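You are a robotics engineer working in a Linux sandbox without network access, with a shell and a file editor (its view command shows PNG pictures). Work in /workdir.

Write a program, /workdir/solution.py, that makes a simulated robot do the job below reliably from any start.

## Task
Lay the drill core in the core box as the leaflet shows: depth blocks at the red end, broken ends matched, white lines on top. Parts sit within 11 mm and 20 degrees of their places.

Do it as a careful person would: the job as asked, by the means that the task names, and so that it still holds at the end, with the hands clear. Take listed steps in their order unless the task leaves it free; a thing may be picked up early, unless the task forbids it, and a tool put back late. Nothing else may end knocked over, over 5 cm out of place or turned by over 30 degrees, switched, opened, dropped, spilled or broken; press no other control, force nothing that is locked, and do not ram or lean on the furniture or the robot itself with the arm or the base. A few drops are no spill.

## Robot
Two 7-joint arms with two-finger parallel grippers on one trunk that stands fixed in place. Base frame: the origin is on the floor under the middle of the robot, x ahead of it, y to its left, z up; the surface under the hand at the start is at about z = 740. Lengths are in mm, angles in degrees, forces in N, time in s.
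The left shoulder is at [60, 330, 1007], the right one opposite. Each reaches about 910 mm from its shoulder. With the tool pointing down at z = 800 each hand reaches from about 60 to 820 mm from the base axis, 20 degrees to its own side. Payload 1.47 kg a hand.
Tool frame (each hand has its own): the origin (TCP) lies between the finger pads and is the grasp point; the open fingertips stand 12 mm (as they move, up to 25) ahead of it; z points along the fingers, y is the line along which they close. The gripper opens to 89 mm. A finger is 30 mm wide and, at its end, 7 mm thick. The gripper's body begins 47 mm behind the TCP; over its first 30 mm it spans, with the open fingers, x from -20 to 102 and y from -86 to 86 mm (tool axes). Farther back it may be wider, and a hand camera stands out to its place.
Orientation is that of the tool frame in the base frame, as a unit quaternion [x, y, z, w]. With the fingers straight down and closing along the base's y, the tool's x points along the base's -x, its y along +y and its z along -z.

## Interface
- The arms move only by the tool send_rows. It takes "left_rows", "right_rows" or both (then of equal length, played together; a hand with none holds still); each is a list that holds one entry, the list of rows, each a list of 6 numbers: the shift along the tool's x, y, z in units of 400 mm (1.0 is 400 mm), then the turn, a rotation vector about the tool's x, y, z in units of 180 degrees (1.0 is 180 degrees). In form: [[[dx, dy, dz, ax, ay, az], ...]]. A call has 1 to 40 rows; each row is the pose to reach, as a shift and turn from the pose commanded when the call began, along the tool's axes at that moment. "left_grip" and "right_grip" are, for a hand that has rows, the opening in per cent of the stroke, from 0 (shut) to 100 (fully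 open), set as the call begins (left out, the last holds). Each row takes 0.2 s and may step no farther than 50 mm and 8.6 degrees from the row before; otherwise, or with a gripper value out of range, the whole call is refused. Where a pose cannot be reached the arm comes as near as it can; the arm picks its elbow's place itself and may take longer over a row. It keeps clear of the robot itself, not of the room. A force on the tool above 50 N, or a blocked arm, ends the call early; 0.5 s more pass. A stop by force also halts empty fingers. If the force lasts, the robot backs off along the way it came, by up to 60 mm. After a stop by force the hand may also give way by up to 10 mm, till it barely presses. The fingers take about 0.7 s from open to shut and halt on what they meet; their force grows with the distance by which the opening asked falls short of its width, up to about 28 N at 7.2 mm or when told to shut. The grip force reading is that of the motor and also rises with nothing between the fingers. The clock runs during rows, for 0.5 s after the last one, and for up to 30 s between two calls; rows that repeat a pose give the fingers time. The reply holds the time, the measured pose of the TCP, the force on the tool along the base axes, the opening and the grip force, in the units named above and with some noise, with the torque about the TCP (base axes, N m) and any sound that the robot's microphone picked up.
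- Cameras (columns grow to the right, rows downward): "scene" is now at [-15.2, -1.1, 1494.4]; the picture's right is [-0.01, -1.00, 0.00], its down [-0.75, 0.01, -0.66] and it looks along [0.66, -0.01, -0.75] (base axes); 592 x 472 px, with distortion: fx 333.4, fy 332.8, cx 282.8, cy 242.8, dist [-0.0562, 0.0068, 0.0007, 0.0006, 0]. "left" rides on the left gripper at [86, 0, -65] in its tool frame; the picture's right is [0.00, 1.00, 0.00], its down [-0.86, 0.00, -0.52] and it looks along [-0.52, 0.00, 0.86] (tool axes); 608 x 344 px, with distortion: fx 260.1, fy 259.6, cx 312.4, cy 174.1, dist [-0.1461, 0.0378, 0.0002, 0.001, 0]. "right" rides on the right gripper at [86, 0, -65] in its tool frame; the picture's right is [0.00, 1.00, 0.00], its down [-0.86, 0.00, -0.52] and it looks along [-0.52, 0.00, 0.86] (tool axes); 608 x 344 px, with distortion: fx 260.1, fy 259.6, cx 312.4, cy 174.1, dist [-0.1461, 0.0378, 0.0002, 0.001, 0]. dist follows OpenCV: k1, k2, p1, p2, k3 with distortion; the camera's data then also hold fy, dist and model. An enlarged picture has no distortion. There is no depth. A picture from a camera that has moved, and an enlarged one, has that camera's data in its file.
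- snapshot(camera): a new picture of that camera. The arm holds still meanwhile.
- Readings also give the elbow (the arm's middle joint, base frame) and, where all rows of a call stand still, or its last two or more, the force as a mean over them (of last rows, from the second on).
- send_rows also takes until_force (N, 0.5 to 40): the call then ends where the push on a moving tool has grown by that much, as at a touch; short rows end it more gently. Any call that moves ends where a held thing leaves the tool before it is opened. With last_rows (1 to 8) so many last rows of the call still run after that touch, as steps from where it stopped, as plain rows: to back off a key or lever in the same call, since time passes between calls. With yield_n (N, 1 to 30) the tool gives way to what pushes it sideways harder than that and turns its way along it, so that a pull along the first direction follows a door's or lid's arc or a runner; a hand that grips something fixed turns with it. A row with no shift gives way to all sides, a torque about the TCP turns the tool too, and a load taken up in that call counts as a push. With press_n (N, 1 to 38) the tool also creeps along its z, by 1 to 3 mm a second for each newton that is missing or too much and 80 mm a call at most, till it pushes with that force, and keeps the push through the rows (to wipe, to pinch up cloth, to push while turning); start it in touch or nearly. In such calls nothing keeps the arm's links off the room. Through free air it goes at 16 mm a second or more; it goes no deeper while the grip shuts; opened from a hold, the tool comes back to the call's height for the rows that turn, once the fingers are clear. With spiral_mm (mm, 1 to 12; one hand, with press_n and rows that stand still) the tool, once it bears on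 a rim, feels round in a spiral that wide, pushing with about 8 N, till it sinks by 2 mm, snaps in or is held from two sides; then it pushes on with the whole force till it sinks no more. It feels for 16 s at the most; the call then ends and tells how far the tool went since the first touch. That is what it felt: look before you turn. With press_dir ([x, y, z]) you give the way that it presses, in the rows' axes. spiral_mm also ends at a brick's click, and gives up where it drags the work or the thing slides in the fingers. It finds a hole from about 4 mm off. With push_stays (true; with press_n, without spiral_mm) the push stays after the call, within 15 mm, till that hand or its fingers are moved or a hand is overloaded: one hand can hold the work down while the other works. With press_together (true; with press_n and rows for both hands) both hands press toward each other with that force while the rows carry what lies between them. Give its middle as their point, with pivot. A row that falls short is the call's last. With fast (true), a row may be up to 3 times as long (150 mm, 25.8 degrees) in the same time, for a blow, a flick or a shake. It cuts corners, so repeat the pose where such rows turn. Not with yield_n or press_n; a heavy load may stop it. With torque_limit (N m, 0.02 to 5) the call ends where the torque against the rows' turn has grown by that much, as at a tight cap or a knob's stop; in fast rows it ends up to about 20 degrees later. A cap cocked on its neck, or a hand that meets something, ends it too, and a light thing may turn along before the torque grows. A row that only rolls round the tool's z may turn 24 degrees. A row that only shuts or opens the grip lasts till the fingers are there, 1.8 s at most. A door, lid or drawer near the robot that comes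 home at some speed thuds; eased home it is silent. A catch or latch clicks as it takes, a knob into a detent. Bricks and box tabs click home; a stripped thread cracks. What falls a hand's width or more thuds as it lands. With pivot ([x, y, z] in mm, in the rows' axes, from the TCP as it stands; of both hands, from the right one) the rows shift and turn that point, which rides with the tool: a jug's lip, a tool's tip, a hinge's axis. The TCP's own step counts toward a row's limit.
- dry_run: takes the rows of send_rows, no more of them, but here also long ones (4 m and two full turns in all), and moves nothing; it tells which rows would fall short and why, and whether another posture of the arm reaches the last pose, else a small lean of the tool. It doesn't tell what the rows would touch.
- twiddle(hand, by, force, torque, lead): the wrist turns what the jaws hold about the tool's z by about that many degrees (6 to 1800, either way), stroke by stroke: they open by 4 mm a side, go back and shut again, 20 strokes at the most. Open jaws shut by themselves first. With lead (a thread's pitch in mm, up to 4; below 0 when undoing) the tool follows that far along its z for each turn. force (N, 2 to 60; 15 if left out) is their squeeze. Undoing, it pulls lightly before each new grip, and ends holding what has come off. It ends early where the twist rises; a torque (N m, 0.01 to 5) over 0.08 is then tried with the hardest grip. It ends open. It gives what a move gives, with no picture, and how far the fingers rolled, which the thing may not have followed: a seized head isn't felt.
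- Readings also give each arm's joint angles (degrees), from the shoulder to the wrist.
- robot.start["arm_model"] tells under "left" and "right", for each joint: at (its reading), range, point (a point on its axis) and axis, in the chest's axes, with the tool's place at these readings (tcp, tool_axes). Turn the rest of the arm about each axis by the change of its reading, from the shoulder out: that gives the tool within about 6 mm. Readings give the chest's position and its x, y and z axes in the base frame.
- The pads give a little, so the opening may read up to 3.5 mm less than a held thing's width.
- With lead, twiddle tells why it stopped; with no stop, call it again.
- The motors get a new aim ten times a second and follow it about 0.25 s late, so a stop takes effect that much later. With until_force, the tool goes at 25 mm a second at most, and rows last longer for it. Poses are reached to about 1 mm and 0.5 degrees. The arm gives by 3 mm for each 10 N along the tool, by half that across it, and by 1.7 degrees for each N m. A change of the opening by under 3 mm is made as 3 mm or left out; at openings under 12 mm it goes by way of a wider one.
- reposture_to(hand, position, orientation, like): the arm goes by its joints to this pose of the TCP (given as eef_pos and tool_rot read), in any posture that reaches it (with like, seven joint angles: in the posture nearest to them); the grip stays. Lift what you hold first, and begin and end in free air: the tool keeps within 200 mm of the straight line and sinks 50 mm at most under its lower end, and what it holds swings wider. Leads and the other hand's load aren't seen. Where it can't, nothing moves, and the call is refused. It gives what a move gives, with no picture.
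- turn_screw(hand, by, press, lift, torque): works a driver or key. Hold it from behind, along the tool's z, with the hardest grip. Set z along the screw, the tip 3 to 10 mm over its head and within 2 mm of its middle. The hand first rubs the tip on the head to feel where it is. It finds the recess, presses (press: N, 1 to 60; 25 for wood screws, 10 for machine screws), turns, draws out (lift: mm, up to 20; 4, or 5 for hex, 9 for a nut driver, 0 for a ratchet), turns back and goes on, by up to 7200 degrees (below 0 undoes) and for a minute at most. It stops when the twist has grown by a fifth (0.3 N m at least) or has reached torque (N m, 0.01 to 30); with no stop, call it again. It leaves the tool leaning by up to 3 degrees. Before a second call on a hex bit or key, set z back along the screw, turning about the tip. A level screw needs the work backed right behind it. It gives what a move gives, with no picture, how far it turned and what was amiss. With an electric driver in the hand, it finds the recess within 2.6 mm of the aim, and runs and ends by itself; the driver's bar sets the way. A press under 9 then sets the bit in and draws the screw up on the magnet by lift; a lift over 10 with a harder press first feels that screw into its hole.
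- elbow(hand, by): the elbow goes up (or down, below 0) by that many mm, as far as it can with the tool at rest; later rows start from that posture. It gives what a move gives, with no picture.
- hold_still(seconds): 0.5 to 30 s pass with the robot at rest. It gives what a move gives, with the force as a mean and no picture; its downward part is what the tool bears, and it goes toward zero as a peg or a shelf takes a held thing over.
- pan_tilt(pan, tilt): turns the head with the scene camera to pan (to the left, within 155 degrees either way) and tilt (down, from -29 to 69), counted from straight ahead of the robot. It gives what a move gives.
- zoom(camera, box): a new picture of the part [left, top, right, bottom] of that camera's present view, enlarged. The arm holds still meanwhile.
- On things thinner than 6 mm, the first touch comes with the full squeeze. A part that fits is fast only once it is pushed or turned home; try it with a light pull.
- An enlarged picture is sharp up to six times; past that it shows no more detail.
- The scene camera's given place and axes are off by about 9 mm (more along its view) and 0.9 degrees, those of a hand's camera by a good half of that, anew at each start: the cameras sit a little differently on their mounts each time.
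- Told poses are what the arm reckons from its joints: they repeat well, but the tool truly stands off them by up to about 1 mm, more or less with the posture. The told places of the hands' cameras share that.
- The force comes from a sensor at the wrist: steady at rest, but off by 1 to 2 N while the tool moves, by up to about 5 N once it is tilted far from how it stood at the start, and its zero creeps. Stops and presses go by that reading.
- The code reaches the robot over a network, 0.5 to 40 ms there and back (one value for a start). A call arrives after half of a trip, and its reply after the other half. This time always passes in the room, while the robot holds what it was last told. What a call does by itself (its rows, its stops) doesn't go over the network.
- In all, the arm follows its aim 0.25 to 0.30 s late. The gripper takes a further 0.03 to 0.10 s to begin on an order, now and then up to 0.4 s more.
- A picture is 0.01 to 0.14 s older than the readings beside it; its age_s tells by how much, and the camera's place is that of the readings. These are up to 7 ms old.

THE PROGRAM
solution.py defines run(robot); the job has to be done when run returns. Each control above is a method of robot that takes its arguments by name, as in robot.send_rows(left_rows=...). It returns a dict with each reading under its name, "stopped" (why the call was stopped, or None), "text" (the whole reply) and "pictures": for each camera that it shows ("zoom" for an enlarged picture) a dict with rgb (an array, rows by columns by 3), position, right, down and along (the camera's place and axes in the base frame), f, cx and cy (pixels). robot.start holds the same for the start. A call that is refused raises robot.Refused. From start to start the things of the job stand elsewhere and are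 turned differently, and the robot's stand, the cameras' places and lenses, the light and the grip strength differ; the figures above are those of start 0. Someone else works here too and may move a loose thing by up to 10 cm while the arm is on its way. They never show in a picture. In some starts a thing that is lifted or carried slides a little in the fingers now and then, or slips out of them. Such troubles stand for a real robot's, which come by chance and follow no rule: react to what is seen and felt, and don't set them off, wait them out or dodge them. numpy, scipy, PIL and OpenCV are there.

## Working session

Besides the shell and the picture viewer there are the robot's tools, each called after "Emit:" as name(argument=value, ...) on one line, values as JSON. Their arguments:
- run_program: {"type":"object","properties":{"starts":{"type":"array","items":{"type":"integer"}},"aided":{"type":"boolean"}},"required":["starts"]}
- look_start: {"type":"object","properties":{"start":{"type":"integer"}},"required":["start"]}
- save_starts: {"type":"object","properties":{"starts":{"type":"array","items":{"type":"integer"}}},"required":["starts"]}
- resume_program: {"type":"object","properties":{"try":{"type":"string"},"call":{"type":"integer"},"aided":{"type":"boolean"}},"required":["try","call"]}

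Start 0 reads:
time_s: 0.0
left_eef_pos: [364.4, 143.0, 1089.0]
left_tool_rot: [0.001, 1.0, 0.0, 0.0]
left_wrist_force: [0.0, 0.0, 0.0]
left_moment: [0.0, 0.0, 0.0]
left_gripper_width: 88.8
left_finger_force: 0.0
left_joint angles: [61.4, -25.8, -23.0, 119.4, -9.9, 84.7, -138.6]
left_elbow: [38.0, 413.9, 1292.0]
right_eef_pos: [389.0, -251.5, 1094.3]
right_tool_rot: [0.001, 1.0, 0.0, 0.001]
right_wrist_force: [0.0, 0.0, 0.0]
right_moment: [0.0, 0.0, 0.0]
right_gripper_width: 88.8
right_finger_force: 0.0
right_joint angles: [75.6, -41.2, -41.2, 120.1, -25.8, 92.9, -139.1]
right_elbow: [53.0, -496.9, 1254.1]
chest position: [-0.0, -0.1, 1006.9]
chest axes: [[1.0, -0.0002, 0.0], [0.0002, 1.0, 0.0], [0.0, 0.0, 1.0]]
head pan, tilt: [-0.7, 48.6]
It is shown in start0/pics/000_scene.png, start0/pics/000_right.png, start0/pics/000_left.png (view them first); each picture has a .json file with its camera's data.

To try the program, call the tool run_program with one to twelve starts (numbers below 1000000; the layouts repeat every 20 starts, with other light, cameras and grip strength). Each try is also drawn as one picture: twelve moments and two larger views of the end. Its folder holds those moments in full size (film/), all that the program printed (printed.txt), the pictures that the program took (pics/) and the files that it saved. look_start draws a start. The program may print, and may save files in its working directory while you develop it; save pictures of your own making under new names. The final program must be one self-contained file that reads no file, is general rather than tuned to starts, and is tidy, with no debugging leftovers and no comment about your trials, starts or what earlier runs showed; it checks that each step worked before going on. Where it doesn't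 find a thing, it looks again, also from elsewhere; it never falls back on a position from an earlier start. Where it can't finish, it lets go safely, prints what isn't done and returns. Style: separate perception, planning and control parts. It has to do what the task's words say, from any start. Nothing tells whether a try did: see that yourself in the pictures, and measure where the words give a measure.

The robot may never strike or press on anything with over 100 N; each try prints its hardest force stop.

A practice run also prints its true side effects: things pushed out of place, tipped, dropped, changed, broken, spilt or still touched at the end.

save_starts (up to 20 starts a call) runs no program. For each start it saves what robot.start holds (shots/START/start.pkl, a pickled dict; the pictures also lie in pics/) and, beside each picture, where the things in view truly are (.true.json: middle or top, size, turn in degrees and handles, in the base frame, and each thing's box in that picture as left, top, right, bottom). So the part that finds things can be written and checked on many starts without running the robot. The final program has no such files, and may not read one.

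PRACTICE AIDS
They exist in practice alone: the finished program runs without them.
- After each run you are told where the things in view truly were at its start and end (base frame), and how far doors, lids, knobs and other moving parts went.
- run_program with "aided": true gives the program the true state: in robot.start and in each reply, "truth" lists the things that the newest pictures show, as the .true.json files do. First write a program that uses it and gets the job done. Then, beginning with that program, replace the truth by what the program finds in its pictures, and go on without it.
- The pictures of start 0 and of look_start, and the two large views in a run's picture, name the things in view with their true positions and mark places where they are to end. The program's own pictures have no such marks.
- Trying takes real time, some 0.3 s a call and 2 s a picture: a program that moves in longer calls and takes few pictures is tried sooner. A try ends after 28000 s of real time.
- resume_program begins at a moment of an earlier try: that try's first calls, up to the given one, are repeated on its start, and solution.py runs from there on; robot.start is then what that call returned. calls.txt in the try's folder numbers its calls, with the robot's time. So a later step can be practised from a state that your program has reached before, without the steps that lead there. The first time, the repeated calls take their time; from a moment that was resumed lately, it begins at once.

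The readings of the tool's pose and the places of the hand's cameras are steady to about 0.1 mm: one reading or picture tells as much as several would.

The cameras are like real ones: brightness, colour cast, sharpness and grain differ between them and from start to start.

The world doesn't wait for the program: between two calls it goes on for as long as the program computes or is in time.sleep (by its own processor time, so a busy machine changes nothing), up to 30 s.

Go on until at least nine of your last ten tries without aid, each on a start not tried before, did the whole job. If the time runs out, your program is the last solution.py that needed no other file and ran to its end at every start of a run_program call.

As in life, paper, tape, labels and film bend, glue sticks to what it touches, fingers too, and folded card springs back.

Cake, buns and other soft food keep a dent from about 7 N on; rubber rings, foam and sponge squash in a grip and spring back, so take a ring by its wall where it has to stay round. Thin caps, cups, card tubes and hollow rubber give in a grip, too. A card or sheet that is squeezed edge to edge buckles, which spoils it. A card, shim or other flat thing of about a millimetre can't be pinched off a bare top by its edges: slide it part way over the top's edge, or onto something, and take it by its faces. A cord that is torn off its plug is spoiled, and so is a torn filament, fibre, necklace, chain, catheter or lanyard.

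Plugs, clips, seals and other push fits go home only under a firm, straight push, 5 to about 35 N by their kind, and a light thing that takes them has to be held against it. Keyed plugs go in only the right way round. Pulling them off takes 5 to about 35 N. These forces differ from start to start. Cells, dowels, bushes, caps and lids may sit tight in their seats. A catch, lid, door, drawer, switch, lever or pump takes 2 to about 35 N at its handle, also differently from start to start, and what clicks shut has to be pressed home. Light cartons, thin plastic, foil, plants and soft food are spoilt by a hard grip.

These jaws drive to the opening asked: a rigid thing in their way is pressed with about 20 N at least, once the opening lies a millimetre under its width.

```bash
cd /workdir; ls -laR . | head -50; cat start0/pics/*.json; python3 -c "import sys, cv2, scipy, numpy; print(sys.version, cv2.__version__, scipy.__version__, numpy.__version__)"; nproc; free -g
```

```text
.:
total 16
drwxr-xr-x  4 agent agent 4096 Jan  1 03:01 .
drwxr-xr-x 22 root  root  4096 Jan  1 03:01 ..
drwxr-xr-x  2 agent agent 4096 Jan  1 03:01 pics
drwxr-xr-x  3 agent agent 4096 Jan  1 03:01 start0

./pics:
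total 8
drwxr-xr-x 2 agent agent 4096 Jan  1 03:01 .
drwxr-xr-x 4 agent agent 4096 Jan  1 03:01 ..

./start0:
total 12
drwxr-xr-x 3 agent agent 4096 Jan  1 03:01 .
drwxr-xr-x 4 agent agent 4096 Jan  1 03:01 ..
drwxr-xr-x 2 agent agent 4096 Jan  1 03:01 pics

./start0/pics:
total 924
drwxr-xr-x 2 agent agent   4096 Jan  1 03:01 .
drwxr-xr-x 3 agent agent   4096 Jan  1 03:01 ..
-rw-r--r-- 1 agent agent    272 Jan  1  1970 000_left.json
-rw-r--r-- 1 agent agent 264880 Jan  1  1970 000_left.png
-rw-r--r-- 1 agent agent    272 Jan  1  1970 000_right.json
-rw-r--r-- 1 agent agent 267546 Jan  1  1970 000_right.png
-rw-r--r-- 1 agent agent    274 Jan  1  1970 000_scene.json
-rw-r--r-- 1 agent agent 386313 Jan  1  1970 000_scene.png
{"position": [277.2, 143.8, 1154.6], "right": [0.0025, 1.0, -0.0001], "down": [0.8555, -0.0021, 0.5178], "along": [0.5178, -0.0014, -0.8555], "f": 260.1, "cx": 312.4, "cy": 174.1, "fy": 259.6, "dist": [-0.1461, 0.0378, 0.0002, 0.001, 0], "model": "radial", "age_s": 0.104}{"position": [302.5, -250.6, 1158.9], "right": [0.0034, 1.0, -0.001], "down": [0.8548, -0.0023, 0.5189], "along": [0.5189, -0.0026, -0.8548], "f": 260.1, "cx": 312.4, "cy": 174.1, "fy": 259.6, "dist": [-0.1461, 0.0378, 0.0002, 0.001, 0], "model": "radial", "age_s": 0.101}{"position": [-15.2, -1.1, 1494.4], "right": [-0.0132, -0.9999, 0.0], "down": [-0.7499, 0.0099, -0.6615], "along": [0.6615, -0.0087, -0.7499], "f": 333.4, "cx": 282.8, "cy": 242.8, "fy": 332.8, "dist": [-0.0562, 0.0068, 0.0007, 0.0006, 0], "model": "radial", "age_s": 0.085}3.13.15 (main, Aug  5 2026, 12:25:43) [GCC 15.3.0] 4.12.0 1.16.1 2.3.5
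2
               total        used        free      shared  buff/cache   available
Mem:               3           0           3           0           0           3
Swap:              0           0           0
```

View /workdir/start0/pics/000_scene.png

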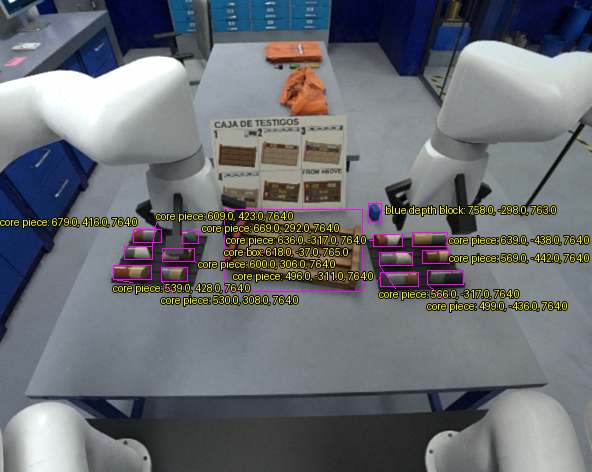

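View /workdir/start0/pics/000_right.png

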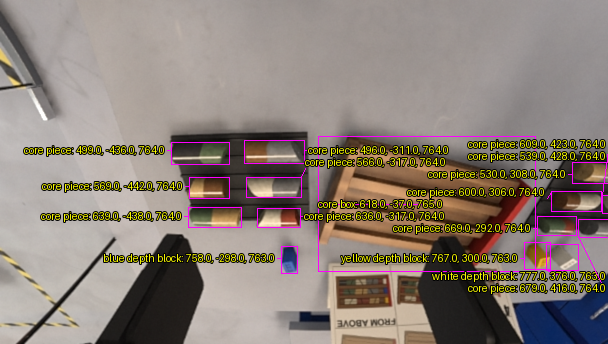

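View /workdir/start0/pics/000_left.png

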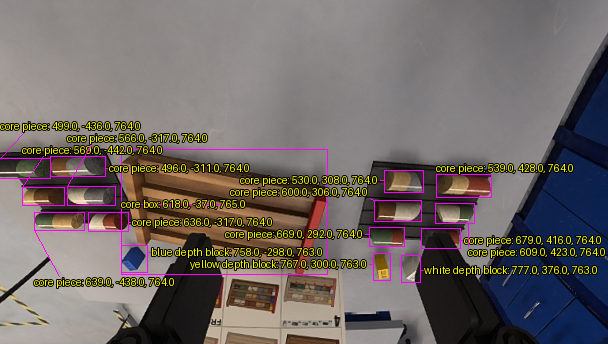

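Emit:
save_starts(starts=[0,1,2,3,4,5,6,7,8,9,10,11,12,13,14,15,16,17,18,19])

```text
shots/0: start.pkl, pics/000_scene.true.json, pics/000_right.true.json, pics/000_left.true.json
shots/1: start.pkl, pics/000_scene.true.json, pics/000_right.true.json, pics/000_left.true.json
shots/2: start.pkl, pics/000_scene.true.json, pics/000_right.true.json, pics/000_left.true.json
shots/3: start.pkl, pics/000_scene.true.json, pics/000_right.true.json, pics/000_left.true.json
shots/4: start.pkl, pics/000_scene.true.json, pics/000_right.true.json, pics/000_left.true.json
shots/5: start.pkl, pics/000_scene.true.json, pics/000_right.true.json, pics/000_left.true.json
shots/6: start.pkl, pics/000_scene.true.json, pics/000_right.true.json, pics/000_left.true.json
shots/7: start.pkl, pics/000_scene.true.json, pics/000_right.true.json, pics/000_left.true.json
shots/8: start.pkl, pics/000_scene.true.json, pics/000_right.true.json, pics/000_left.true.json
shots/9: start.pkl, pics/000_scene.true.json, pics/000_right.true.json, pics/000_left.true.json
shots/10: start.pkl, pics/000_scene.true.json, pics/000_right.true.json, pics/000_left.true.json
shots/11: start.pkl, pics/000_scene.true.json, pics/000_right.true.json, pics/000_left.true.json
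shots/12: start.pkl, pics/000_scene.true.json, pics/000_right.true.json, pics/000_left.true.json
shots/13: start.pkl, pics/000_scene.true.json, pics/000_right.true.json, pics/000_left.true.json
shots/14: start.pkl, pics/000_scene.true.json, pics/000_right.true.json, pics/000_left.true.json
shots/15: start.pkl, pics/000_scene.true.json, pics/000_right.true.json, pics/000_left.true.json
shots/16: start.pkl, pics/000_scene.true.json, pics/000_right.true.json, pics/000_left.true.json
shots/17: start.pkl, pics/000_scene.true.json, pics/000_right.true.json, pics/000_left.true.json
shots/18: start.pkl, pics/000_scene.true.json, pics/000_right.true.json, pics/000_left.true.json
shots/19: start.pkl, pics/000_scene.true.json, pics/000_right.true.json, pics/000_left.true.json
```

```bash
cd /workdir; cat > solution.py <<'EOF'
import numpy as np, pickle
def run(robot):
    s = robot.start
    print({k:(v if k!='pictures' else list(v)) for k,v in s.items()})
    for box in ([200,105,360,215],[205,125,265,170],[250,125,310,170],[295,125,355,170],[205,165,265,210],[250,165,310,210],[295,165,355,210],[200,190,380,310],[90,200,220,300],[360,190,480,300]):
        r = robot.zoom(camera='scene', box=box)
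        print(r['text'])
        print({k:(v if k!='rgb' else v.shape) for k,v in r['pictures']['zoom'].items()})
EOF
```

```text
(no output)
```

Emit:
run_program(starts=[0], aided=true)

```text
start 0: the program ran to its end; ended at 0 s after 10 calls; force stops 0; side effects: none; picture: runs/002_start0/film.png
truly, at the start (base frame, mm): core box middle [618.0, -37.0, 765.0], turned -103.0 degrees; yellow depth block middle [767.0, 300.0, 763.0], turned -76.0 degrees; core piece middle [569.0, -442.0, 764.0], turned -89.0 degrees; core piece middle [539.0, 428.0, 764.0], turned 86.0 degrees; core piece middle [636.0, -317.0, 764.0], turned -89.0 degrees; core piece middle [600.0, 306.0, 764.0], turned -94.0 degrees; blue depth block middle [758.0, -298.0, 763.0], turned -75.0 degrees; core piece middle [496.0, -311.0, 764.0], turned 91.0 degrees; core piece middle [530.0, 308.0, 764.0], turned -94.0 degrees; core piece middle [639.0, -438.0, 764.0], turned -89.0 degrees; core piece middle [669.0, 292.0, 764.0], turned 86.0 degrees; white depth block middle [777.0, 376.0, 763.0], turned -122.0 degrees; core piece middle [679.0, 416.0, 764.0], turned -94.0 degrees; core piece middle [566.0, -317.0, 764.0], turned -89.0 degrees; core piece middle [609.0, 423.0, 764.0], turned 86.0 degrees; core piece middle [499.0, -436.0, 764.0], turned -89.0 degrees
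truly, at the end (base frame, mm): core box middle [618.0, -37.0, 765.0], turned -103.0 degrees; yellow depth block middle [767.0, 300.0, 763.0], turned -76.0 degrees; core piece middle [569.0, -442.0, 764.0], turned -89.0 degrees; core piece middle [539.0, 428.0, 764.0], turned 86.0 degrees; core piece middle [636.0, -317.0, 764.0], turned -89.0 degrees; core piece middle [600.0, 306.0, 764.0], turned -94.0 degrees; blue depth block middle [758.0, -298.0, 763.0], turned -75.0 degrees; core piece middle [496.0, -311.0, 764.0], turned 91.0 degrees; core piece middle [530.0, 308.0, 764.0], turned -94.0 degrees; core piece middle [639.0, -438.0, 764.0], turned -89.0 degrees; core piece middle [669.0, 292.0, 764.0], turned 86.0 degrees; white depth block middle [777.0, 376.0, 763.0], turned -122.0 degrees; core piece middle [679.0, 416.0, 764.0], turned -94.0 degrees; core piece middle [566.0, -317.0, 764.0], turned -89.0 degrees; core piece middle [609.0, 423.0, 764.0], turned 86.0 degrees; core piece middle [499.0, -436.0, 764.0], turned -89.0 degrees
osition': array([-1.5200e+01, -1.1000e+00,  1.4944e+03]), 'right': array([-0.013 , -0.9999,  0.    ]), 'down': array([-0.7499,  0.0098, -0.6615]), 'along': array([ 0.6615, -0.0086, -0.7499]), 'f': 3259.6, 'cx': 323.9, 'cy': 1177.5, 'age_s': 0.088, 'rgb': (476, 592, 3)}
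9.76 times; it has an f, cx and cy of its own
{'position': array([-1.5200e+01, -1.1000e+00,  1.4944e+03]), 'right': array([-0.013 , -0.9999,  0.    ]), 'down': array([-0.7499,  0.0097, -0.6615]), 'along': array([ 0.6615, -0.0086, -0.7499]), 'f': 3254.7, 'cx': -119.7, 'cy': 1177.4, 'age_s': 0.075, 'rgb': (476, 592, 3)}
9.78 times; it has an f, cx and cy of its own
{'position': array([-1.5200e+01, -1.1000e+00,  1.4944e+03]), 'right': array([-0.013 , -0.9999,  0.    ]), 'down': array([-0.7499,  0.0097, -0.6615]), 'along': array([ 0.6615, -0.0086, -0.7499]), 'f': 3259.6, 'cx': 765.9, 'cy': 782.5, 'age_s': 0.085, 'rgb': (476, 592, 3)}
9.82 times; it has an f, cx and cy of its own
{'position': array([-1.5200e+01, -1.1000e+00,  1.4944e+03]), 'right': array([-0.013 , -0.9999,  0.    ]), 'down': array([-0.7499,  0.0097, -0.6615]), 'along': array([ 0.6615, -0.0086, -0.7499]), 'f': 3274.3, 'cx': 323.6, 'cy': 783.7, 'age_s': 0.105, 'rgb': (476, 592, 3)}
9.79 times; it has an f, cx and cy of its own
{'position': array([-1.5200e+01, -1.1000e+00,  1.4944e+03]), 'right': array([-0.013 , -0.9999,  0.    ]), 'down': array([-0.7499,  0.0097, -0.6615]), 'along': array([ 0.6615, -0.0086, -0.7499]), 'f': 3264.5, 'cx': -119.2, 'cy': 782.9, 'age_s': 0.092, 'rgb': (476, 592, 3)}
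3.27 times; it has an f, cx and cy of its own
{'position': array([-1.5200e+01, -1.1000e+00,  1.4944e+03]), 'right': array([-0.013 , -0.9999,  0.    ]), 'down': array([-0.7499,  0.0097, -0.6615]), 'along': array([ 0.6615, -0.0086, -0.7499]), 'f': 1089.8, 'cx': 272.3, 'cy': 214.4, 'age_s': 0.102, 'rgb': (476, 592, 3)}
4.42 times; it has an f, cx and cy of its own
{'position': array([-1.5200e+01, -1.1000e+00,  1.4944e+03]), 'right': array([-0.013 , -0.9999,  0.    ]), 'down': array([-0.7499,  0.0097, -0.6615]), 'along': array([ 0.6615, -0.0086, -0.7499]), 'f': 1472.0, 'cx': 869.6, 'cy': 205.7, 'age_s': 0.088, 'rgb': (476, 592, 3)}
4.23 times; it has an f, cx and cy of its own
{'position': array([-1.5200e+01, -1.1000e+00,  1.4944e+03]), 'right': array([-0.013 , -0.9999,  0.    ]), 'down': array([-0.7499,  0.0097, -0.6615]), 'along': array([ 0.6615, -0.0086, -0.7499]), 'f': 1411.5, 'cx': -294.0, 'cy': 229.0, 'age_s': 0.075, 'rgb': (476, 592, 3)}
```

```bash
cd /workdir; ls -R runs | head -60; head -c 7000 runs/002_start0/printed.txt; echo; cat shots/0/pics/000_left.true.json; cat runs/002_start0/calls.txt
```

```text
runs:
002_start0

runs/002_start0:
calls.txt
film
film.png
pics
printed.txt
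solution.py

runs/002_start0/film:
00_0s.png
01_0s.png
02_0s.png
03_0s.png
04_0s.png
05_0s.png
06_0s.png
07_0s.png
08_0s.png
09_0s.png
10_0s.png
11_0s.png

runs/002_start0/pics:
000_left.json
000_left.png
000_right.json
000_right.png
000_scene.json
000_scene.png
001_zoom.json
001_zoom.png
002_zoom.json
002_zoom.png
003_zoom.json
003_zoom.png
004_zoom.json
004_zoom.png
005_zoom.json
005_zoom.png
006_zoom.json
006_zoom.png
007_zoom.json
007_zoom.png
008_zoom.json
008_zoom.png
009_zoom.json
009_zoom.png
010_zoom.json
010_zoom.png
{'stopped': None, 'text': 'time_s: 0.0\nleft_eef_pos: [364.4, 143.0, 1089.0]\nleft_tool_rot: [0.001, 1.0, 0.0, 0.0]\nleft_wrist_force: [0.0, 0.0, 0.0]\nleft_moment: [0.0, 0.0, 0.0]\nleft_gripper_width: 88.8\nleft_finger_force: 0.0\nleft_joint angles: [61.4, -25.8, -23.0, 119.4, -9.9, 84.7, -138.6]\nleft_elbow: [38.0, 413.9, 1292.0]\nright_eef_pos: [389.0, -251.5, 1094.3]\nright_tool_rot: [0.001, 1.0, 0.0, 0.001]\nright_wrist_force: [0.0, 0.0, 0.0]\nright_moment: [0.0, 0.0, 0.0]\nright_gripper_width: 88.8\nright_finger_force: 0.0\nright_joint angles: [75.6, -41.2, -41.2, 120.1, -25.8, 92.9, -139.1]\nright_elbow: [53.0, -496.9, 1254.1]\nchest position: [-0.0, -0.1, 1006.9]\nchest axes: [[1.0, -0.0002, 0.0], [0.0002, 1.0, 0.0], [0.0, 0.0, 1.0]]\nhead pan, tilt: [-0.7, 48.6]', 'time_s': 0.0, 'left_eef_pos': [364.4, 143.0, 1089.0], 'left_tool_rot': [0.001, 1.0, 0.0, 0.0], 'left_wrist_force': [0.0, 0.0, 0.0], 'left_moment': [0.0, 0.0, 0.0], 'left_gripper_width': 88.8, 'left_finger_force': 0.0, 'left_joint angles': [61.4, -25.8, -23.0, 119.4, -9.9, 84.7, -138.6], 'left_elbow': [38.0, 413.9, 1292.0], 'right_eef_pos': [389.0, -251.5, 1094.3], 'right_tool_rot': [0.001, 1.0, 0.0, 0.001], 'right_wrist_force': [0.0, 0.0, 0.0], 'right_moment': [0.0, 0.0, 0.0], 'right_gripper_width':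 88.8, 'right_finger_force': 0.0, 'right_joint angles': [75.6, -41.2, -41.2, 120.1, -25.8, 92.9, -139.1], 'right_elbow': [53.0, -496.9, 1254.1], 'chest position': [-0.0, -0.1, 1006.9], 'chest axes': [[1.0, -0.0002, 0.0], [0.0002, 1.0, 0.0], [0.0, 0.0, 1.0]], 'head pan, tilt': [-0.7, 48.6], 'truth': [{'name': 'core box', 'centre': [618.0, -37.0, 765.0], 'size': [366.0, 210.0, 50.0], 'yaw': -103.0, 'tilt': 0, 'foot_top_z': [740.0, 790.0]}, {'name': 'yellow depth block', 'centre': [767.0, 300.0, 763.0], 'size': [24.0, 36.0, 46.0], 'yaw': -76.0, 'tilt': 0, 'foot_top_z': [740.0, 786.0]}, {'name': 'core piece', 'centre': [569.0, -442.0, 764.0], 'size': [72.0, 35.0, 35.0], 'yaw': -89.0, 'tilt': 0, 'foot_top_z': [746.0, 781.0]}, {'name': 'core piece', 'centre': [539.0, 428.0, 764.0], 'size': [100.0, 35.0, 35.0], 'yaw': 86.0, 'tilt': 0, 'foot_top_z': [746.0, 781.0]}, {'name': 'core piece', 'centre': [636.0, -317.0, 764.0], 'size': [87.0, 35.0, 35.0], 'yaw': -89.0, 'tilt': 0, 'foot_top_z': [746.0, 781.0]}, {'name': 'core piece', 'centre': [600.0, 306.0, 764.0], 'size': [85.0, 35.0, 35.0], 'yaw': -94.0, 'tilt': 0, 'foot_top_z': [746.0, 781.0]}, {'name': 'blue depth block', 'centre': [758.0, -298.0, 763.0], 'size': [24.0, 36.0, 46.0], 'yaw': -75.0, 'tilt': 0, 'foot_top_z': [740.0, 786.0]}, {'name': 'core piece', 'centre': [496.0, -311.0, 764.0], 'size': [92.0, 35.0, 35.0], 'yaw': 91.0, 'tilt': 0, 'foot_top_z': [746.0, 781.0]}, {'name': 'core piece', 'centre': [530.0, 308.0, 764.0], 'size': [71.0, 35.0, 35.0], 'yaw': -94.0, 'tilt': 0, 'foot_top_z': [746.0, 781.0]}, {'name': 'core piece', 'centre': [639.0, -438.0, 764.0], 'size': [101.0, 35.0, 35.0], 'yaw': -89.0, 'tilt': 0, 'foot_top_z': [746.0, 781.0]}, {'name': 'core piece', 'centre': [669.0, 292.0, 764.0], 'size': [71.0, 35.0, 35.0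], 'yaw': 86.0, 'tilt': 0, 'foot_top_z': [746.0, 781.0]}, {'name': 'white depth block', 'centre': [777.0, 376.0, 763.0], 'size': [24.0, 36.0, 46.0], 'yaw': -122.0, 'tilt': 0, 'foot_top_z': [740.0, 786.0]}, {'name': 'core piece', 'centre': [679.0, 416.0, 764.0], 'size': [74.0, 35.0, 35.0], 'yaw': -94.0, 'tilt': 0, 'foot_top_z': [746.0, 781.0]}, {'name': 'core piece', 'centre': [566.0, -317.0, 764.0], 'size': [95.0, 35.0, 35.0], 'yaw': -89.0, 'tilt': 0, 'foot_top_z': [746.0, 781.0]}, {'name': 'core piece', 'centre': [609.0, 423.0, 764.0], 'size': [81.0, 35.0, 35.0], 'yaw': 86.0, 'tilt': 0, 'foot_top_z': [746.0, 781.0]}, {'name': 'core piece', 'centre': [499.0, -436.0, 764.0], 'size': [97.0, 35.0, 35.0], 'yaw': -89.0, 'tilt': 0, 'foot_top_z': [746.0, 781.0]}], 'pictures': ['scene', 'right', 'left'], 'arm_model': {'left': {'at': [61.4, -25.81, -22.97, 119.45, -9.86, 84.67, -138.63], 'range': [[-175.0, 175.0], [-116.0, 118.0], [-175.0, 175.0], [-3.0, 181.0], [-175.0, 175.0], [-95.0, 178.0], [-175.0, 175.0]], 'point': [[60.0, 330.0, 0.0], [60.0, 330.0, 0.0], [-1.1, 442.0, 263.8], [37.7, 413.6, 284.8], [307.5, 193.1, 328.8], [307.5, 193.1, 328.8], [364.4, 142.9, 231.8]], 'axis': [[0.0, 0.0, -1.0], [0.878, 0.4787, 0.0], [0.2084, -0.3823, -0.9002], [0.6402, 0.7492, -0.1699], [-0.7464, 0.6589, 0.0934], [0.6619, 0.7496, 0.0005], [0.0001, -0.0008, 1.0]], 'slides': [False, False, False, False, False, False, False], 'tcp': [364.4, 143.0, 82.0], 'tool_axes': [[-1.0, 0.0013, 0.0001], [0.0013, 1.0, 0.0008], [-0.0001, 0.0008, -1.0]]}, 'right': {'at': [75.58, -41.15, -41.18, 120.07, -25.77, 92.89, -139.09], 'range': [[-175.0, 175.0], [-116.0, 118.0], [-175.0, 175.0], [-3.0, 181.0], [-175.0, 175.0], [-95.0, 178.0], [-175.0, 175.0]], 'point': [[60.0, -330.0, 0.0], [60.0, -330.0, 0.0], [12.0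, -516.7, 220.6], [52.9, -496.5, 246.6], [331.1, -300.8, 333.9], [331.1, -300.8, 333.9], [388.8, -251.2, 237.0]], 'axis': [[0.0, 0.0, 1.0], [-0.9685, 0.249, 0.0], [-0.1638, -0.6373, 0.753], [-0.6055, 0.6675, 0.4333], [0.7561, 0.6525, 0.0513], [-0.6533, 0.7571, -0.001], [0.0013, -0.0001, -1.0]], 'slides': [False, False, False, False, False, False, False], 'tcp': [389.0, -251.2, 87.2], 'tool_axes': [[-1.0, 0.0021, -0.0013], [0.0021, 1.0, -0.0001], [0.0013, -0.0001, -1.0]]}}}
3.65 times; it has an f, cx and cy of its own
{'position': array([-1.5200e+01, -1.1000e+00,  1.4944e+03]), 'right': array([-0.0131, -0.9999,  0.    ]), 'down': array([-0.7499,  0.0098, -0.6615]), 'along': array([ 0.6615, -0.0086, -0.7499]), 'f': 1216.7, 'cx': 306.7, 'cy': 544.4, 'age_s': 0.081, 'rgb': (476, 592, 3)}
9.73 times; it has an f, cx and cy of its own
{'position': array([-1.5200e+01, -1.1000e+00,  1.4944e+03]), 'right': array([-0.013 , -0.9999,  0.    ]), 'down': array([-0.7499,  0.0098, -0.6615]), 'along': array([ 0.6615, -0.0086, -0.7499]), 'f': 3245.0, 'cx': 766.0, 'cy': 1175.1, 'age_s': 0.101, 'rgb': (476, 592, 3)}
9.78 times; it has an f, cx and cy of its own
{'position': array([-1.5200e+01, -1.1000e+00,  1.4944e+03]), 'right': array([-0.013 , -0.9999,  0.    ]), 'down': array([-0.7499,  0.0098, -0.6615]), 'along': array([ 0.6615, -0.0086, -0.7499]), 'f': 3259.6, 'cx': 323.9, 'cy': 1177.5, 'age_s': 0.088, 'rgb': (476, 592, 3)}
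9.76 times; it has an f, cx and cy of its own
{'position': array([-1.5200e+01, -1.1000e+00,  1.4944e+03]), 'right': array([-0.013 , -0.9999,  0.    ]), 'down': array([-0.7499,  0.0097, -0.6615]), 'along': array([ 0.6615, -0.0086, -0.7499]), 'f': 3254.7, 'cx': -119.7, 'cy': 1177.4, 'age_s': 0.075, 'rgb': (476, 592, 3)}
9.78 times; it has an f, cx and cy of its own
{'position': array([-1.5200e+01, -1.1000e+00,  1.4944e+03]), 'right': array([-0.013 , -0.9999,  0.    ]), 'down': array([-0.7499,  0.0097, -0.6615]), 'along': array([ 0.6615, -0.0086, -0.7499]), 'f': 3259.6, 'cx': 765.9, 'cy': 782.5, 'age_s': 0.085, 'rgb': (476, 592, 3)}
9.82 times; it has an f, cx and cy of
{"time_s": 0.0, "things": [{"name": "core box", "centre": [618.0, -37.0, 765.0], "size": [366.0, 210.0, 50.0], "yaw": -103.0, "tilt": 0, "foot_top_z": [740.0, 790.0], "box": [121, 149, 327, 274]}, {"name": "yellow depth block", "centre": [767.0, 300.0, 763.0], "size": [24.0, 36.0, 46.0], "yaw": -76.0, "tilt": 0, "foot_top_z": [740.0, 786.0], "box": [373, 253, 390, 280]}, {"name": "core piece", "centre": [569.0, -442.0, 764.0], "size": [72.0, 35.0, 35.0], "yaw": -89.0, "tilt": 0, "foot_top_z": [746.0, 781.0], "box": [22, 187, 64, 205]}, {"name": "core piece", "centre": [539.0, 428.0, 764.0], "size": [100.0, 35.0, 35.0], "yaw": 86.0, "tilt": 0, "foot_top_z": [746.0, 781.0], "box": [436, 174, 491, 197]}, {"name": "core piece", "centre": [636.0, -317.0, 764.0], "size": [87.0, 35.0, 35.0], "yaw": -89.0, "tilt": 0, "foot_top_z": [746.0, 781.0], "box": [88, 212, 128, 231]}, {"name": "core piece", "centre": [600.0, 306.0, 764.0], "size": [85.0, 35.0, 35.0], "yaw": -94.0, "tilt": 0, "foot_top_z": [746.0, 781.0], "box": [374, 200, 421, 221]}, {"name": "blue depth block", "centre": [758.0, -298.0, 763.0], "size": [24.0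, 36.0, 46.0], "yaw": -75.0, "tilt": 0, "foot_top_z": [740.0, 786.0], "box": [121, 245, 147, 272]}, {"name": "core piece", "centre": [496.0, -311.0, 764.0], "size": [92.0, 35.0, 35.0], "yaw": 91.0, "tilt": 0, "foot_top_z": [746.0, 781.0], "box": [50, 156, 105, 176]}, {"name": "core piece", "centre": [530.0, 308.0, 764.0], "size": [71.0, 35.0, 35.0], "yaw": -94.0, "tilt": 0, "foot_top_z": [746.0, 781.0], "box": [384, 170, 423, 192]}, {"name": "core piece", "centre": [639.0, -438.0, 764.0], "size": [101.0, 35.0, 35.0], "yaw": -89.0, "tilt": 0, "foot_top_z": [746.0, 781.0], "box": [34, 212, 84, 230]}, {"name": "core piece", "centre": [669.0, 292.0, 764.0], "size": [71.0, 35.0, 35.0], "yaw": 86.0, "tilt": 0, "foot_top_z": [746.0, 781.0], "box": [369, 227, 404, 246]}, {"name": "white depth block", "centre": [777.0, 376.0, 763.0], "size": [24.0, 36.0, 46.0], "yaw": -122.0, "tilt": 0, "foot_top_z": [740.0, 786.0], "box": [401, 255, 420, 282]}, {"name": "core piece", "centre": [679.0, 416.0, 764.0], "size": [74.0, 35.0, 35.0], "yaw": -94.0, "tilt": 0, "foot_top_z": [746.0, 781.0], "box": [421, 228, 460, 248]}, {"name": "core piece", "centre": [566.0, -317.0, 764.0], "size": [95.0, 35.0, 35.0], "yaw": -89.0, "tilt": 0, "foot_top_z": [746.0, 781.0], "box": [67, 186, 115, 205]}, {"name": "core piece", "centre": [609.0, 423.0, 764.0], "size": [81.0, 35.0, 35.0], "yaw": 86.0, "tilt": 0, "foot_top_z": [746.0, 781.0], "box": [435, 203, 474, 223]}, {"name": "core piece", "centre": [499.0, -436.0, 764.0], "size": [97.0, 35.0, 35.0], "yaw": -89.0, "tilt": 0, "foot_top_z": [746.0, 781.0], "box": [-2, 158, 50, 178]}]}1 0.0 s zoom
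2 0.1 s zoom
3 0.1 s zoom
4 0.1 s zoom
5 0.1 s zoom
6 0.1 s zoom
7 0.1 s zoom
8 0.1 s zoom
9 0.2 s zoom
10 0.2 s zoom
```

View /workdir/runs/002_start0/film.png

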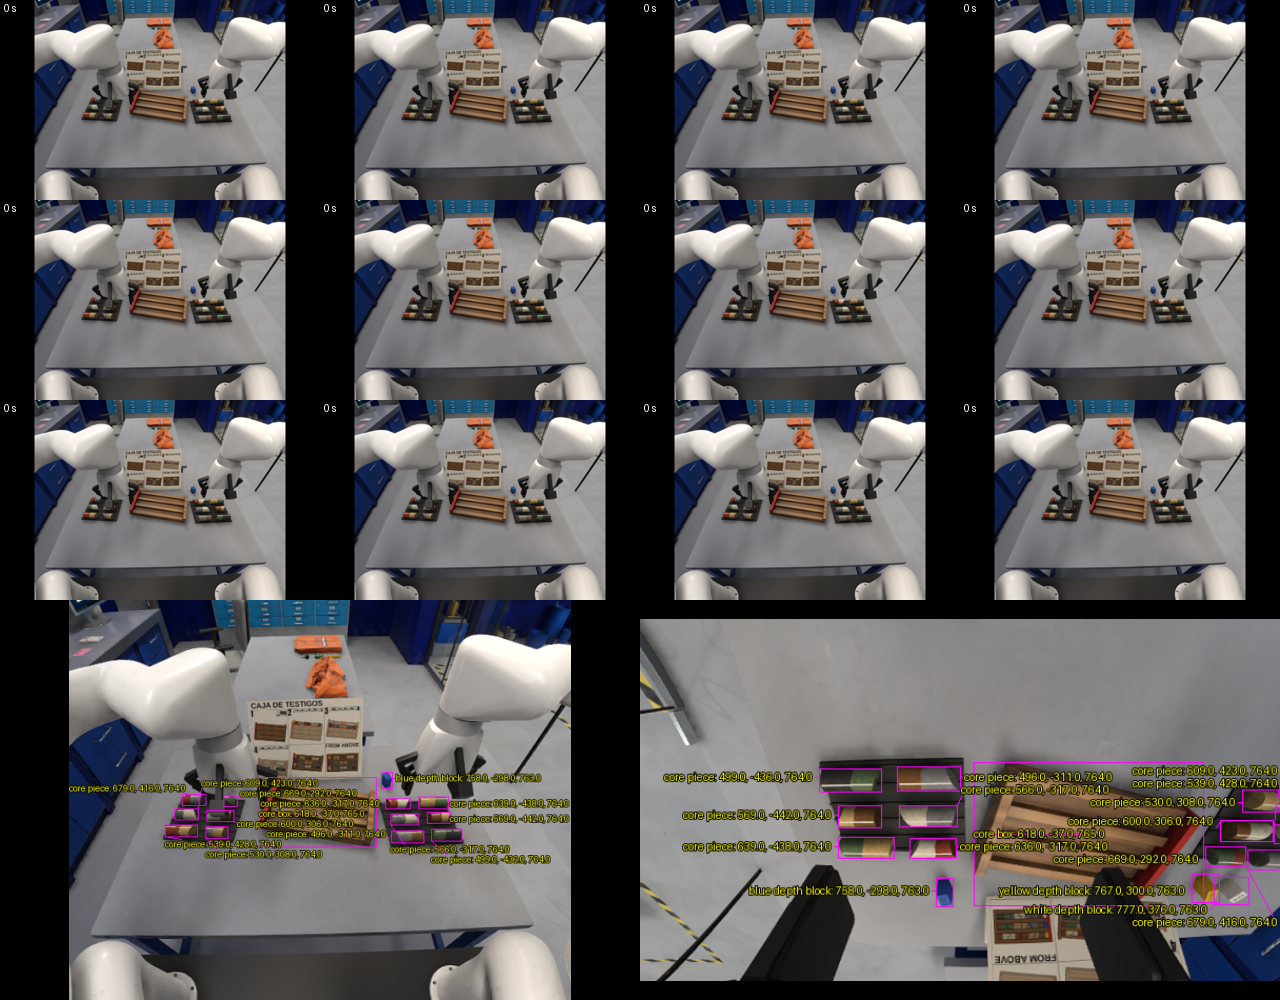

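```bash
cd /workdir; mkdir -p dev v; cat > dev/mont.py <<'EOF'
import sys, cv2, numpy as np
def mont(ims, cols, out=None, scale=1.0):
    ims=[cv2.imread(i) if isinstance(i,str) else i for i in ims]
    ims=[cv2.resize(i,None,fx=scale,fy=scale,interpolation=cv2.INTER_AREA if scale<1 else cv2.INTER_CUBIC) if scale!=1 else i for i in ims]
    ims=[cv2.cvtColor(i,cv2.COLOR_GRAY2BGR) if i.ndim==2 else i for i in ims]
    h=max(i.shape[0] for i in ims); w=max(i.shape[1] for i in ims)
    rows=(len(ims)+cols-1)//cols
    M=np.zeros((rows*h,cols*w,3),np.uint8)
    for k,i in enumerate(ims):
        M[k//cols*h:k//cols*h+i.shape[0],k%cols*w:k%cols*w+i.shape[1]]=i
    if out: cv2.imwrite(out,M)
    return M
if __name__=='__main__':
    mont(sys.argv[4:],int(sys.argv[2]),sys.argv[1],float(sys.argv[3]))
EOF
P=runs/002_start0/pics; python3 dev/mont.py v/a.png 3 1 $P/00[2-7]_zoom.png; python3 dev/mont.py v/b.png 2 1 $P/001_zoom.png $P/00[89]_zoom.png $P/010_zoom.png
```

```text
(no output)
```

View /workdir/v/a.png

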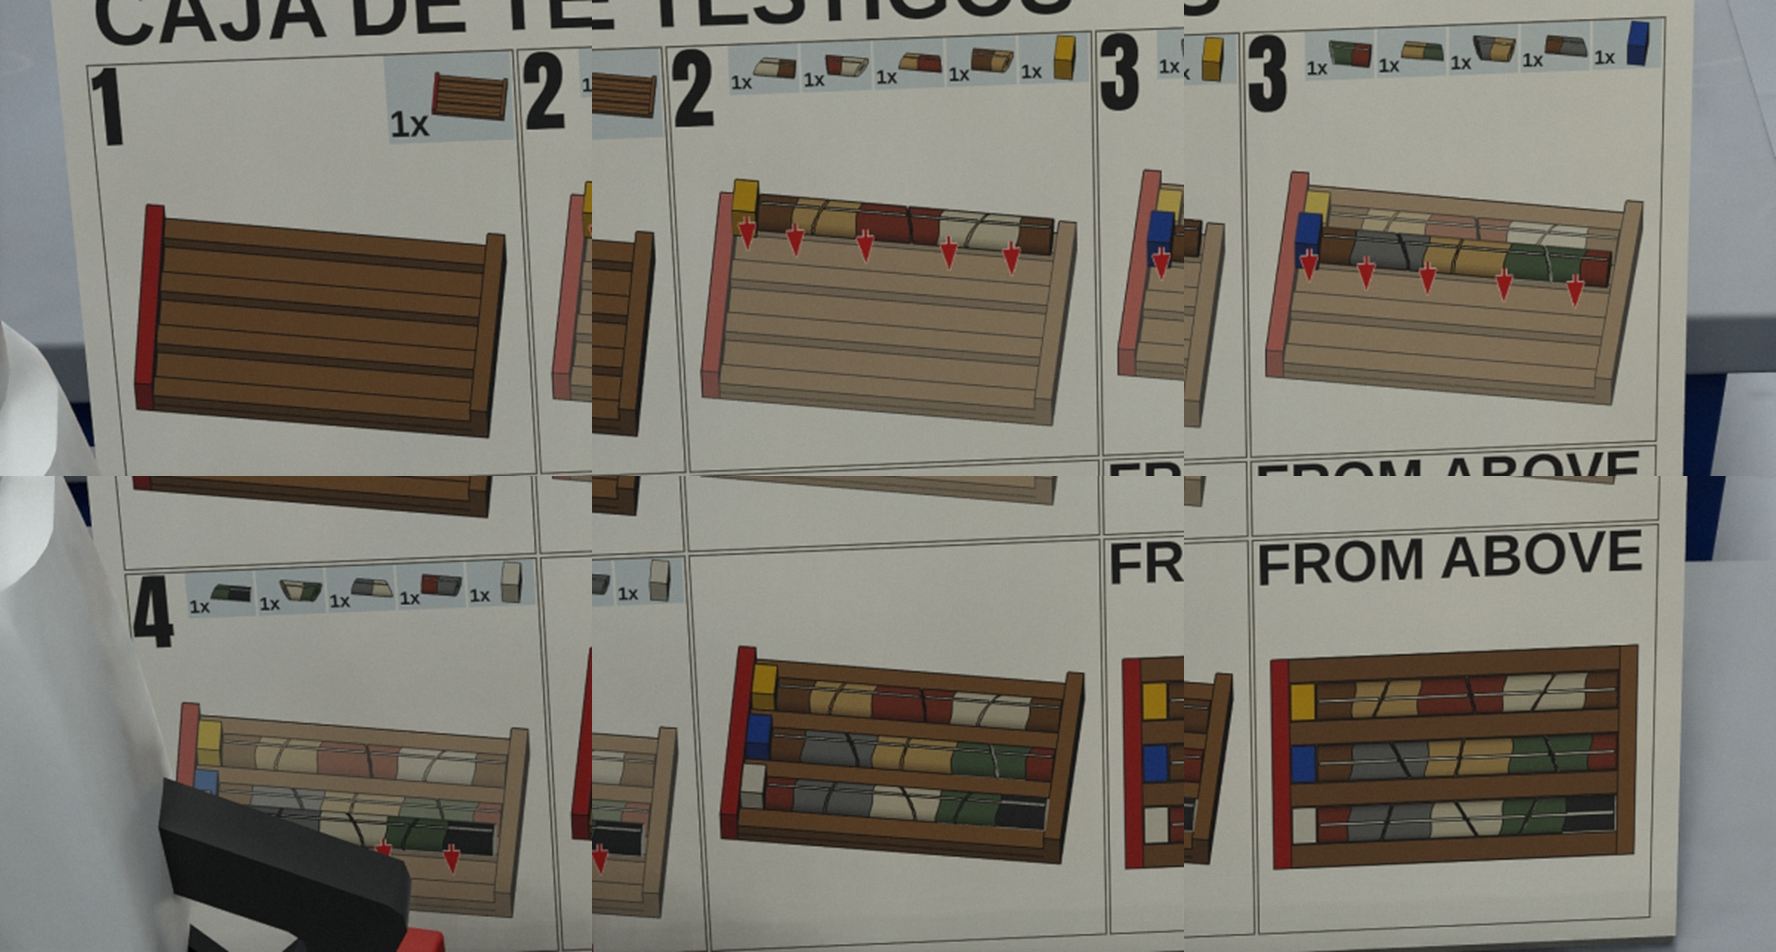

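View /workdir/v/b.png

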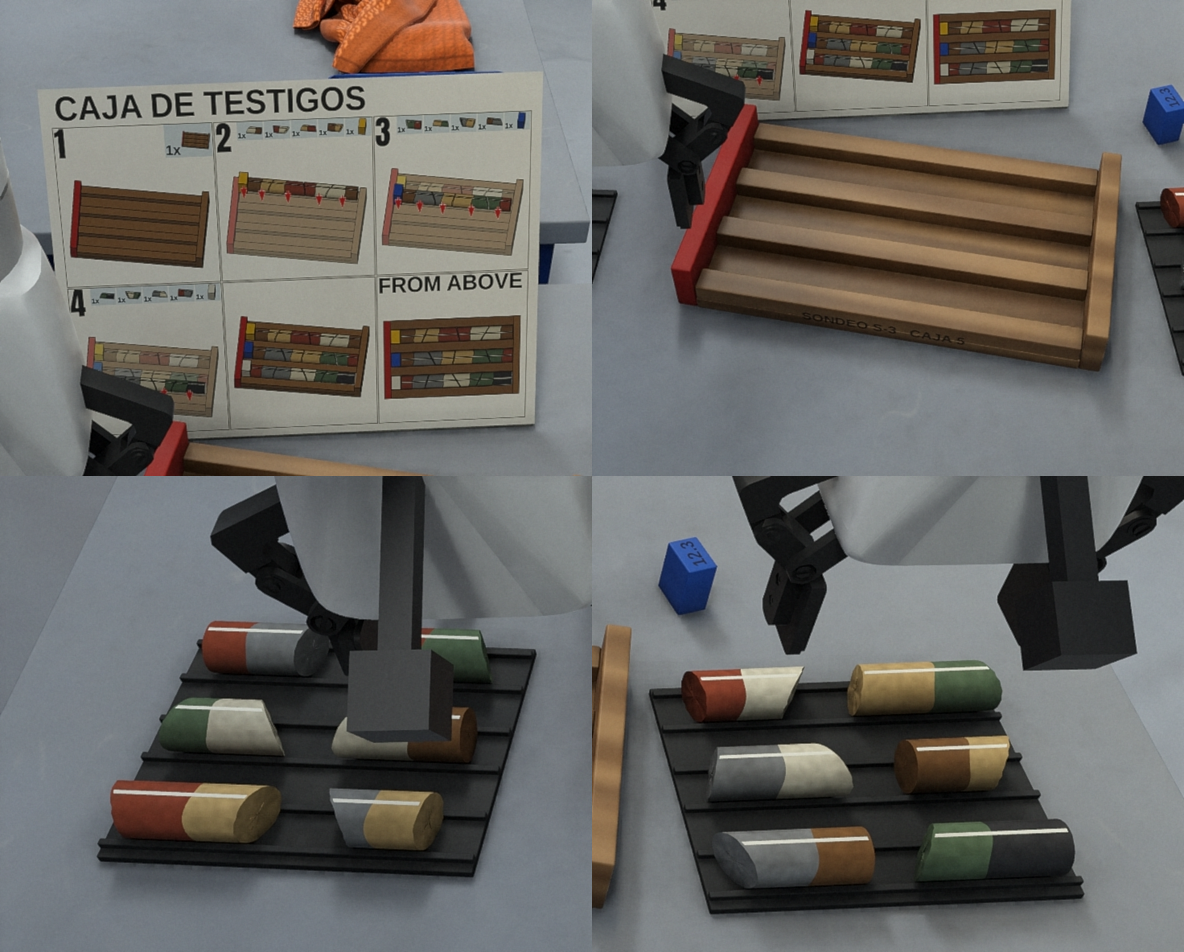

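```bash
cd /workdir; ls shots/1 shots/1/pics; python3 - <<'EOF'
import pickle, cv2, sys, json
sys.path.insert(0,'dev')
from mont import mont
ims=[]
for i in range(20):
    s=pickle.load(open(f'shots/{i}/start.pkl','rb'))
    im=s['pictures']['scene']['rgb'][:,:,::-1].copy()
    cv2.putText(im,str(i),(5,20),0,0.7,(0,255,255),2)
    ims.append(im)
    print(i, im.shape, s['left_eef_pos'], s['right_eef_pos'], s['chest position'], s['head pan, tilt'], s['pictures']['scene']['position'], s['pictures']['scene']['f'], s['pictures']['left']['f'], s['pictures']['left']['rgb'].shape)
mont(ims[:9],3,'v/a.png'); mont(ims[9:18],3,'v/b.png')
print(s['pictures']['left'].keys())
EOF
```

```text
shots/1:
pics
start.pkl

shots/1/pics:
000_left.json
000_left.png
000_left.true.json
000_right.json
000_right.png
000_right.true.json
000_scene.json
000_scene.png
000_scene.true.json
0 (472, 592, 3) [364.4, 143.0, 1089.0] [389.0, -251.5, 1094.3] [-0.0, -0.1, 1006.9] [-0.7, 48.6] [-1.5200e+01 -1.1000e+00  1.4944e+03] 333.4 260.1 (344, 608, 3)
1 (472, 592, 3) [373.2, 118.8, 1078.0] [523.8, -321.3, 1022.0] [-0.0, -0.0, 1007.2] [-1.6, 52.9] [ -20.1   -2.3 1488.1] 311.9 260.1 (344, 608, 3)
2 (472, 592, 3) [367.2, 135.3, 1091.2] [415.6, -203.8, 1045.7] [-0.1, 0.1, 1006.8] [-2.3, 50.6] [ -17.4   -3.4 1491.5] 321.1 260.1 (344, 608, 3)
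3 (472, 592, 3) [423.5, 186.5, 1015.9] [457.8, -246.6, 998.3] [0.0, 0.0, 1006.9] [0.7, 54.4] [-2.1900e+01  1.0000e+00  1.4859e+03] 320.2 260.1 (344, 608, 3)
4 (472, 592, 3) [443.2, 130.7, 985.8] [408.1, -218.0, 1086.5] [-0.0, 0.1, 1006.9] [0.9, 50.0] [-1.6800e+01  1.3000e+00  1.4923e+03] 303.7 260.1 (344, 608, 3)
5 (472, 592, 3) [447.6, 117.5, 995.7] [429.9, -171.4, 1001.8] [-0.0, -0.1, 1006.9] [-0.8, 52.3] [-1.940e+01 -1.100e+00  1.489e+03] 278.9 260.1 (344, 608, 3)
6 (472, 592, 3) [440.4, 141.9, 991.7] [417.6, -261.2, 1094.0] [0.2, 0.0, 1006.9] [0.7, 51.6] [-1.8600e+01  1.0000e+00  1.4899e+03] 259.1 260.1 (344, 608, 3)
7 (472, 592, 3) [429.4, 172.7, 1025.6] [414.2, -206.4, 1074.5] [-0.0, 0.2, 1006.9] [2.3, 49.0] [ -15.8    3.5 1493.8] 267.6 260.1 (344, 608, 3)
8 (472, 592, 3) [449.0, 112.3, 1053.1] [418.6, -197.4, 1059.7] [-0.2, 0.0, 1007.1] [1.2, 52.7] [ -19.8    1.7 1488.4] 295.5 260.1 (344, 608, 3)
9 (472, 592, 3) [421.0, 192.4, 1051.5] [427.1, -179.6, 1023.1] [-0.0, 0.0, 1006.9] [1.0, 39.9] [  -7.1    1.7 1508.2] 323.5 260.1 (344, 608, 3)
10 (472, 592, 3) [379.0, 572.6, 1079.8] [419.5, -195.4, 1047.7] [0.0, 0.0, 1006.9] [-0.7, 48.5] [-1.5200e+01 -1.0000e+00  1.4947e+03] 311.1 260.1 (344, 608, 3)
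11 (472, 592, 3) [444.2, 128.3, 1004.3] [555.1, -276.3, 995.9] [-0.0, 0.1, 1007.0] [0.3, 49.9] [-1.6600e+01  5.0000e-01  1.4925e+03] 301.6 260.1 (344, 608, 3)
12 (472, 592, 3) [480.4, 223.6, 1007.0] [481.1, -291.3, 1025.1] [-0.0, -0.0, 1007.1] [0.3, 54.9] [-2.2400e+01  4.0000e-01  1.4853e+03] 329.8 260.1 (344, 608, 3)
13 (472, 592, 3) [430.9, 167.1, 1045.7] [458.4, -254.7, 1020.0] [-0.1, 0.1, 1007.1] [-1.7, 43.4] [ -10.1   -2.6 1502.6] 339.7 260.1 (344, 608, 3)
14 (472, 592, 3) [490.5, 211.7, 1001.5] [412.1, -210.4, 1043.1] [0.2, -0.1, 1007.1] [-2.8, 38.0] [  -5.8   -4.6 1511.4] 278.6 260.1 (344, 608, 3)
15 (472, 592, 3) [420.4, 193.5, 1076.2] [430.2, -170.8, 1013.5] [0.0, 0.0, 1007.0] [-3.4, 50.4] [ -17.4   -5.  1491.7] 285.9 260.1 (344, 608, 3)
16 (472, 592, 3) [377.4, 106.5, 1076.2] [412.6, -209.8, 1017.2] [-0.1, -0.1, 1007.1] [-7.8, 41.7] [  -9.5  -12.7 1505.4] 275.7 260.1 (344, 608, 3)
17 (472, 592, 3) [359.3, 155.9, 1086.2] [548.4, -342.8, 998.6] [0.1, 0.1, 1007.0] [0.6, 50.6] [-1.7400e+01  8.0000e-01  1.4915e+03] 339.2 260.1 (344, 608, 3)
18 (472, 592, 3) [371.8, 122.7, 1090.7] [431.0, -255.9, 1030.7] [0.1, -0.1, 1007.1] [0.4, 50.9] [-1.7900e+01  6.0000e-01  1.4909e+03] 321.3 260.1 (344, 608, 3)
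19 (472, 592, 3) [426.7, 179.5, 1020.4] [399.7, -232.5, 1059.0] [0.1, -0.1, 1007.1] [3.1, 41.0] [  -8.2    5.  1506.5] 299.1 260.1 (344, 608, 3)
dict_keys(['position', 'right', 'down', 'along', 'f', 'cx', 'cy', 'fy', 'dist', 'model', 'age_s', 'rgb'])
```

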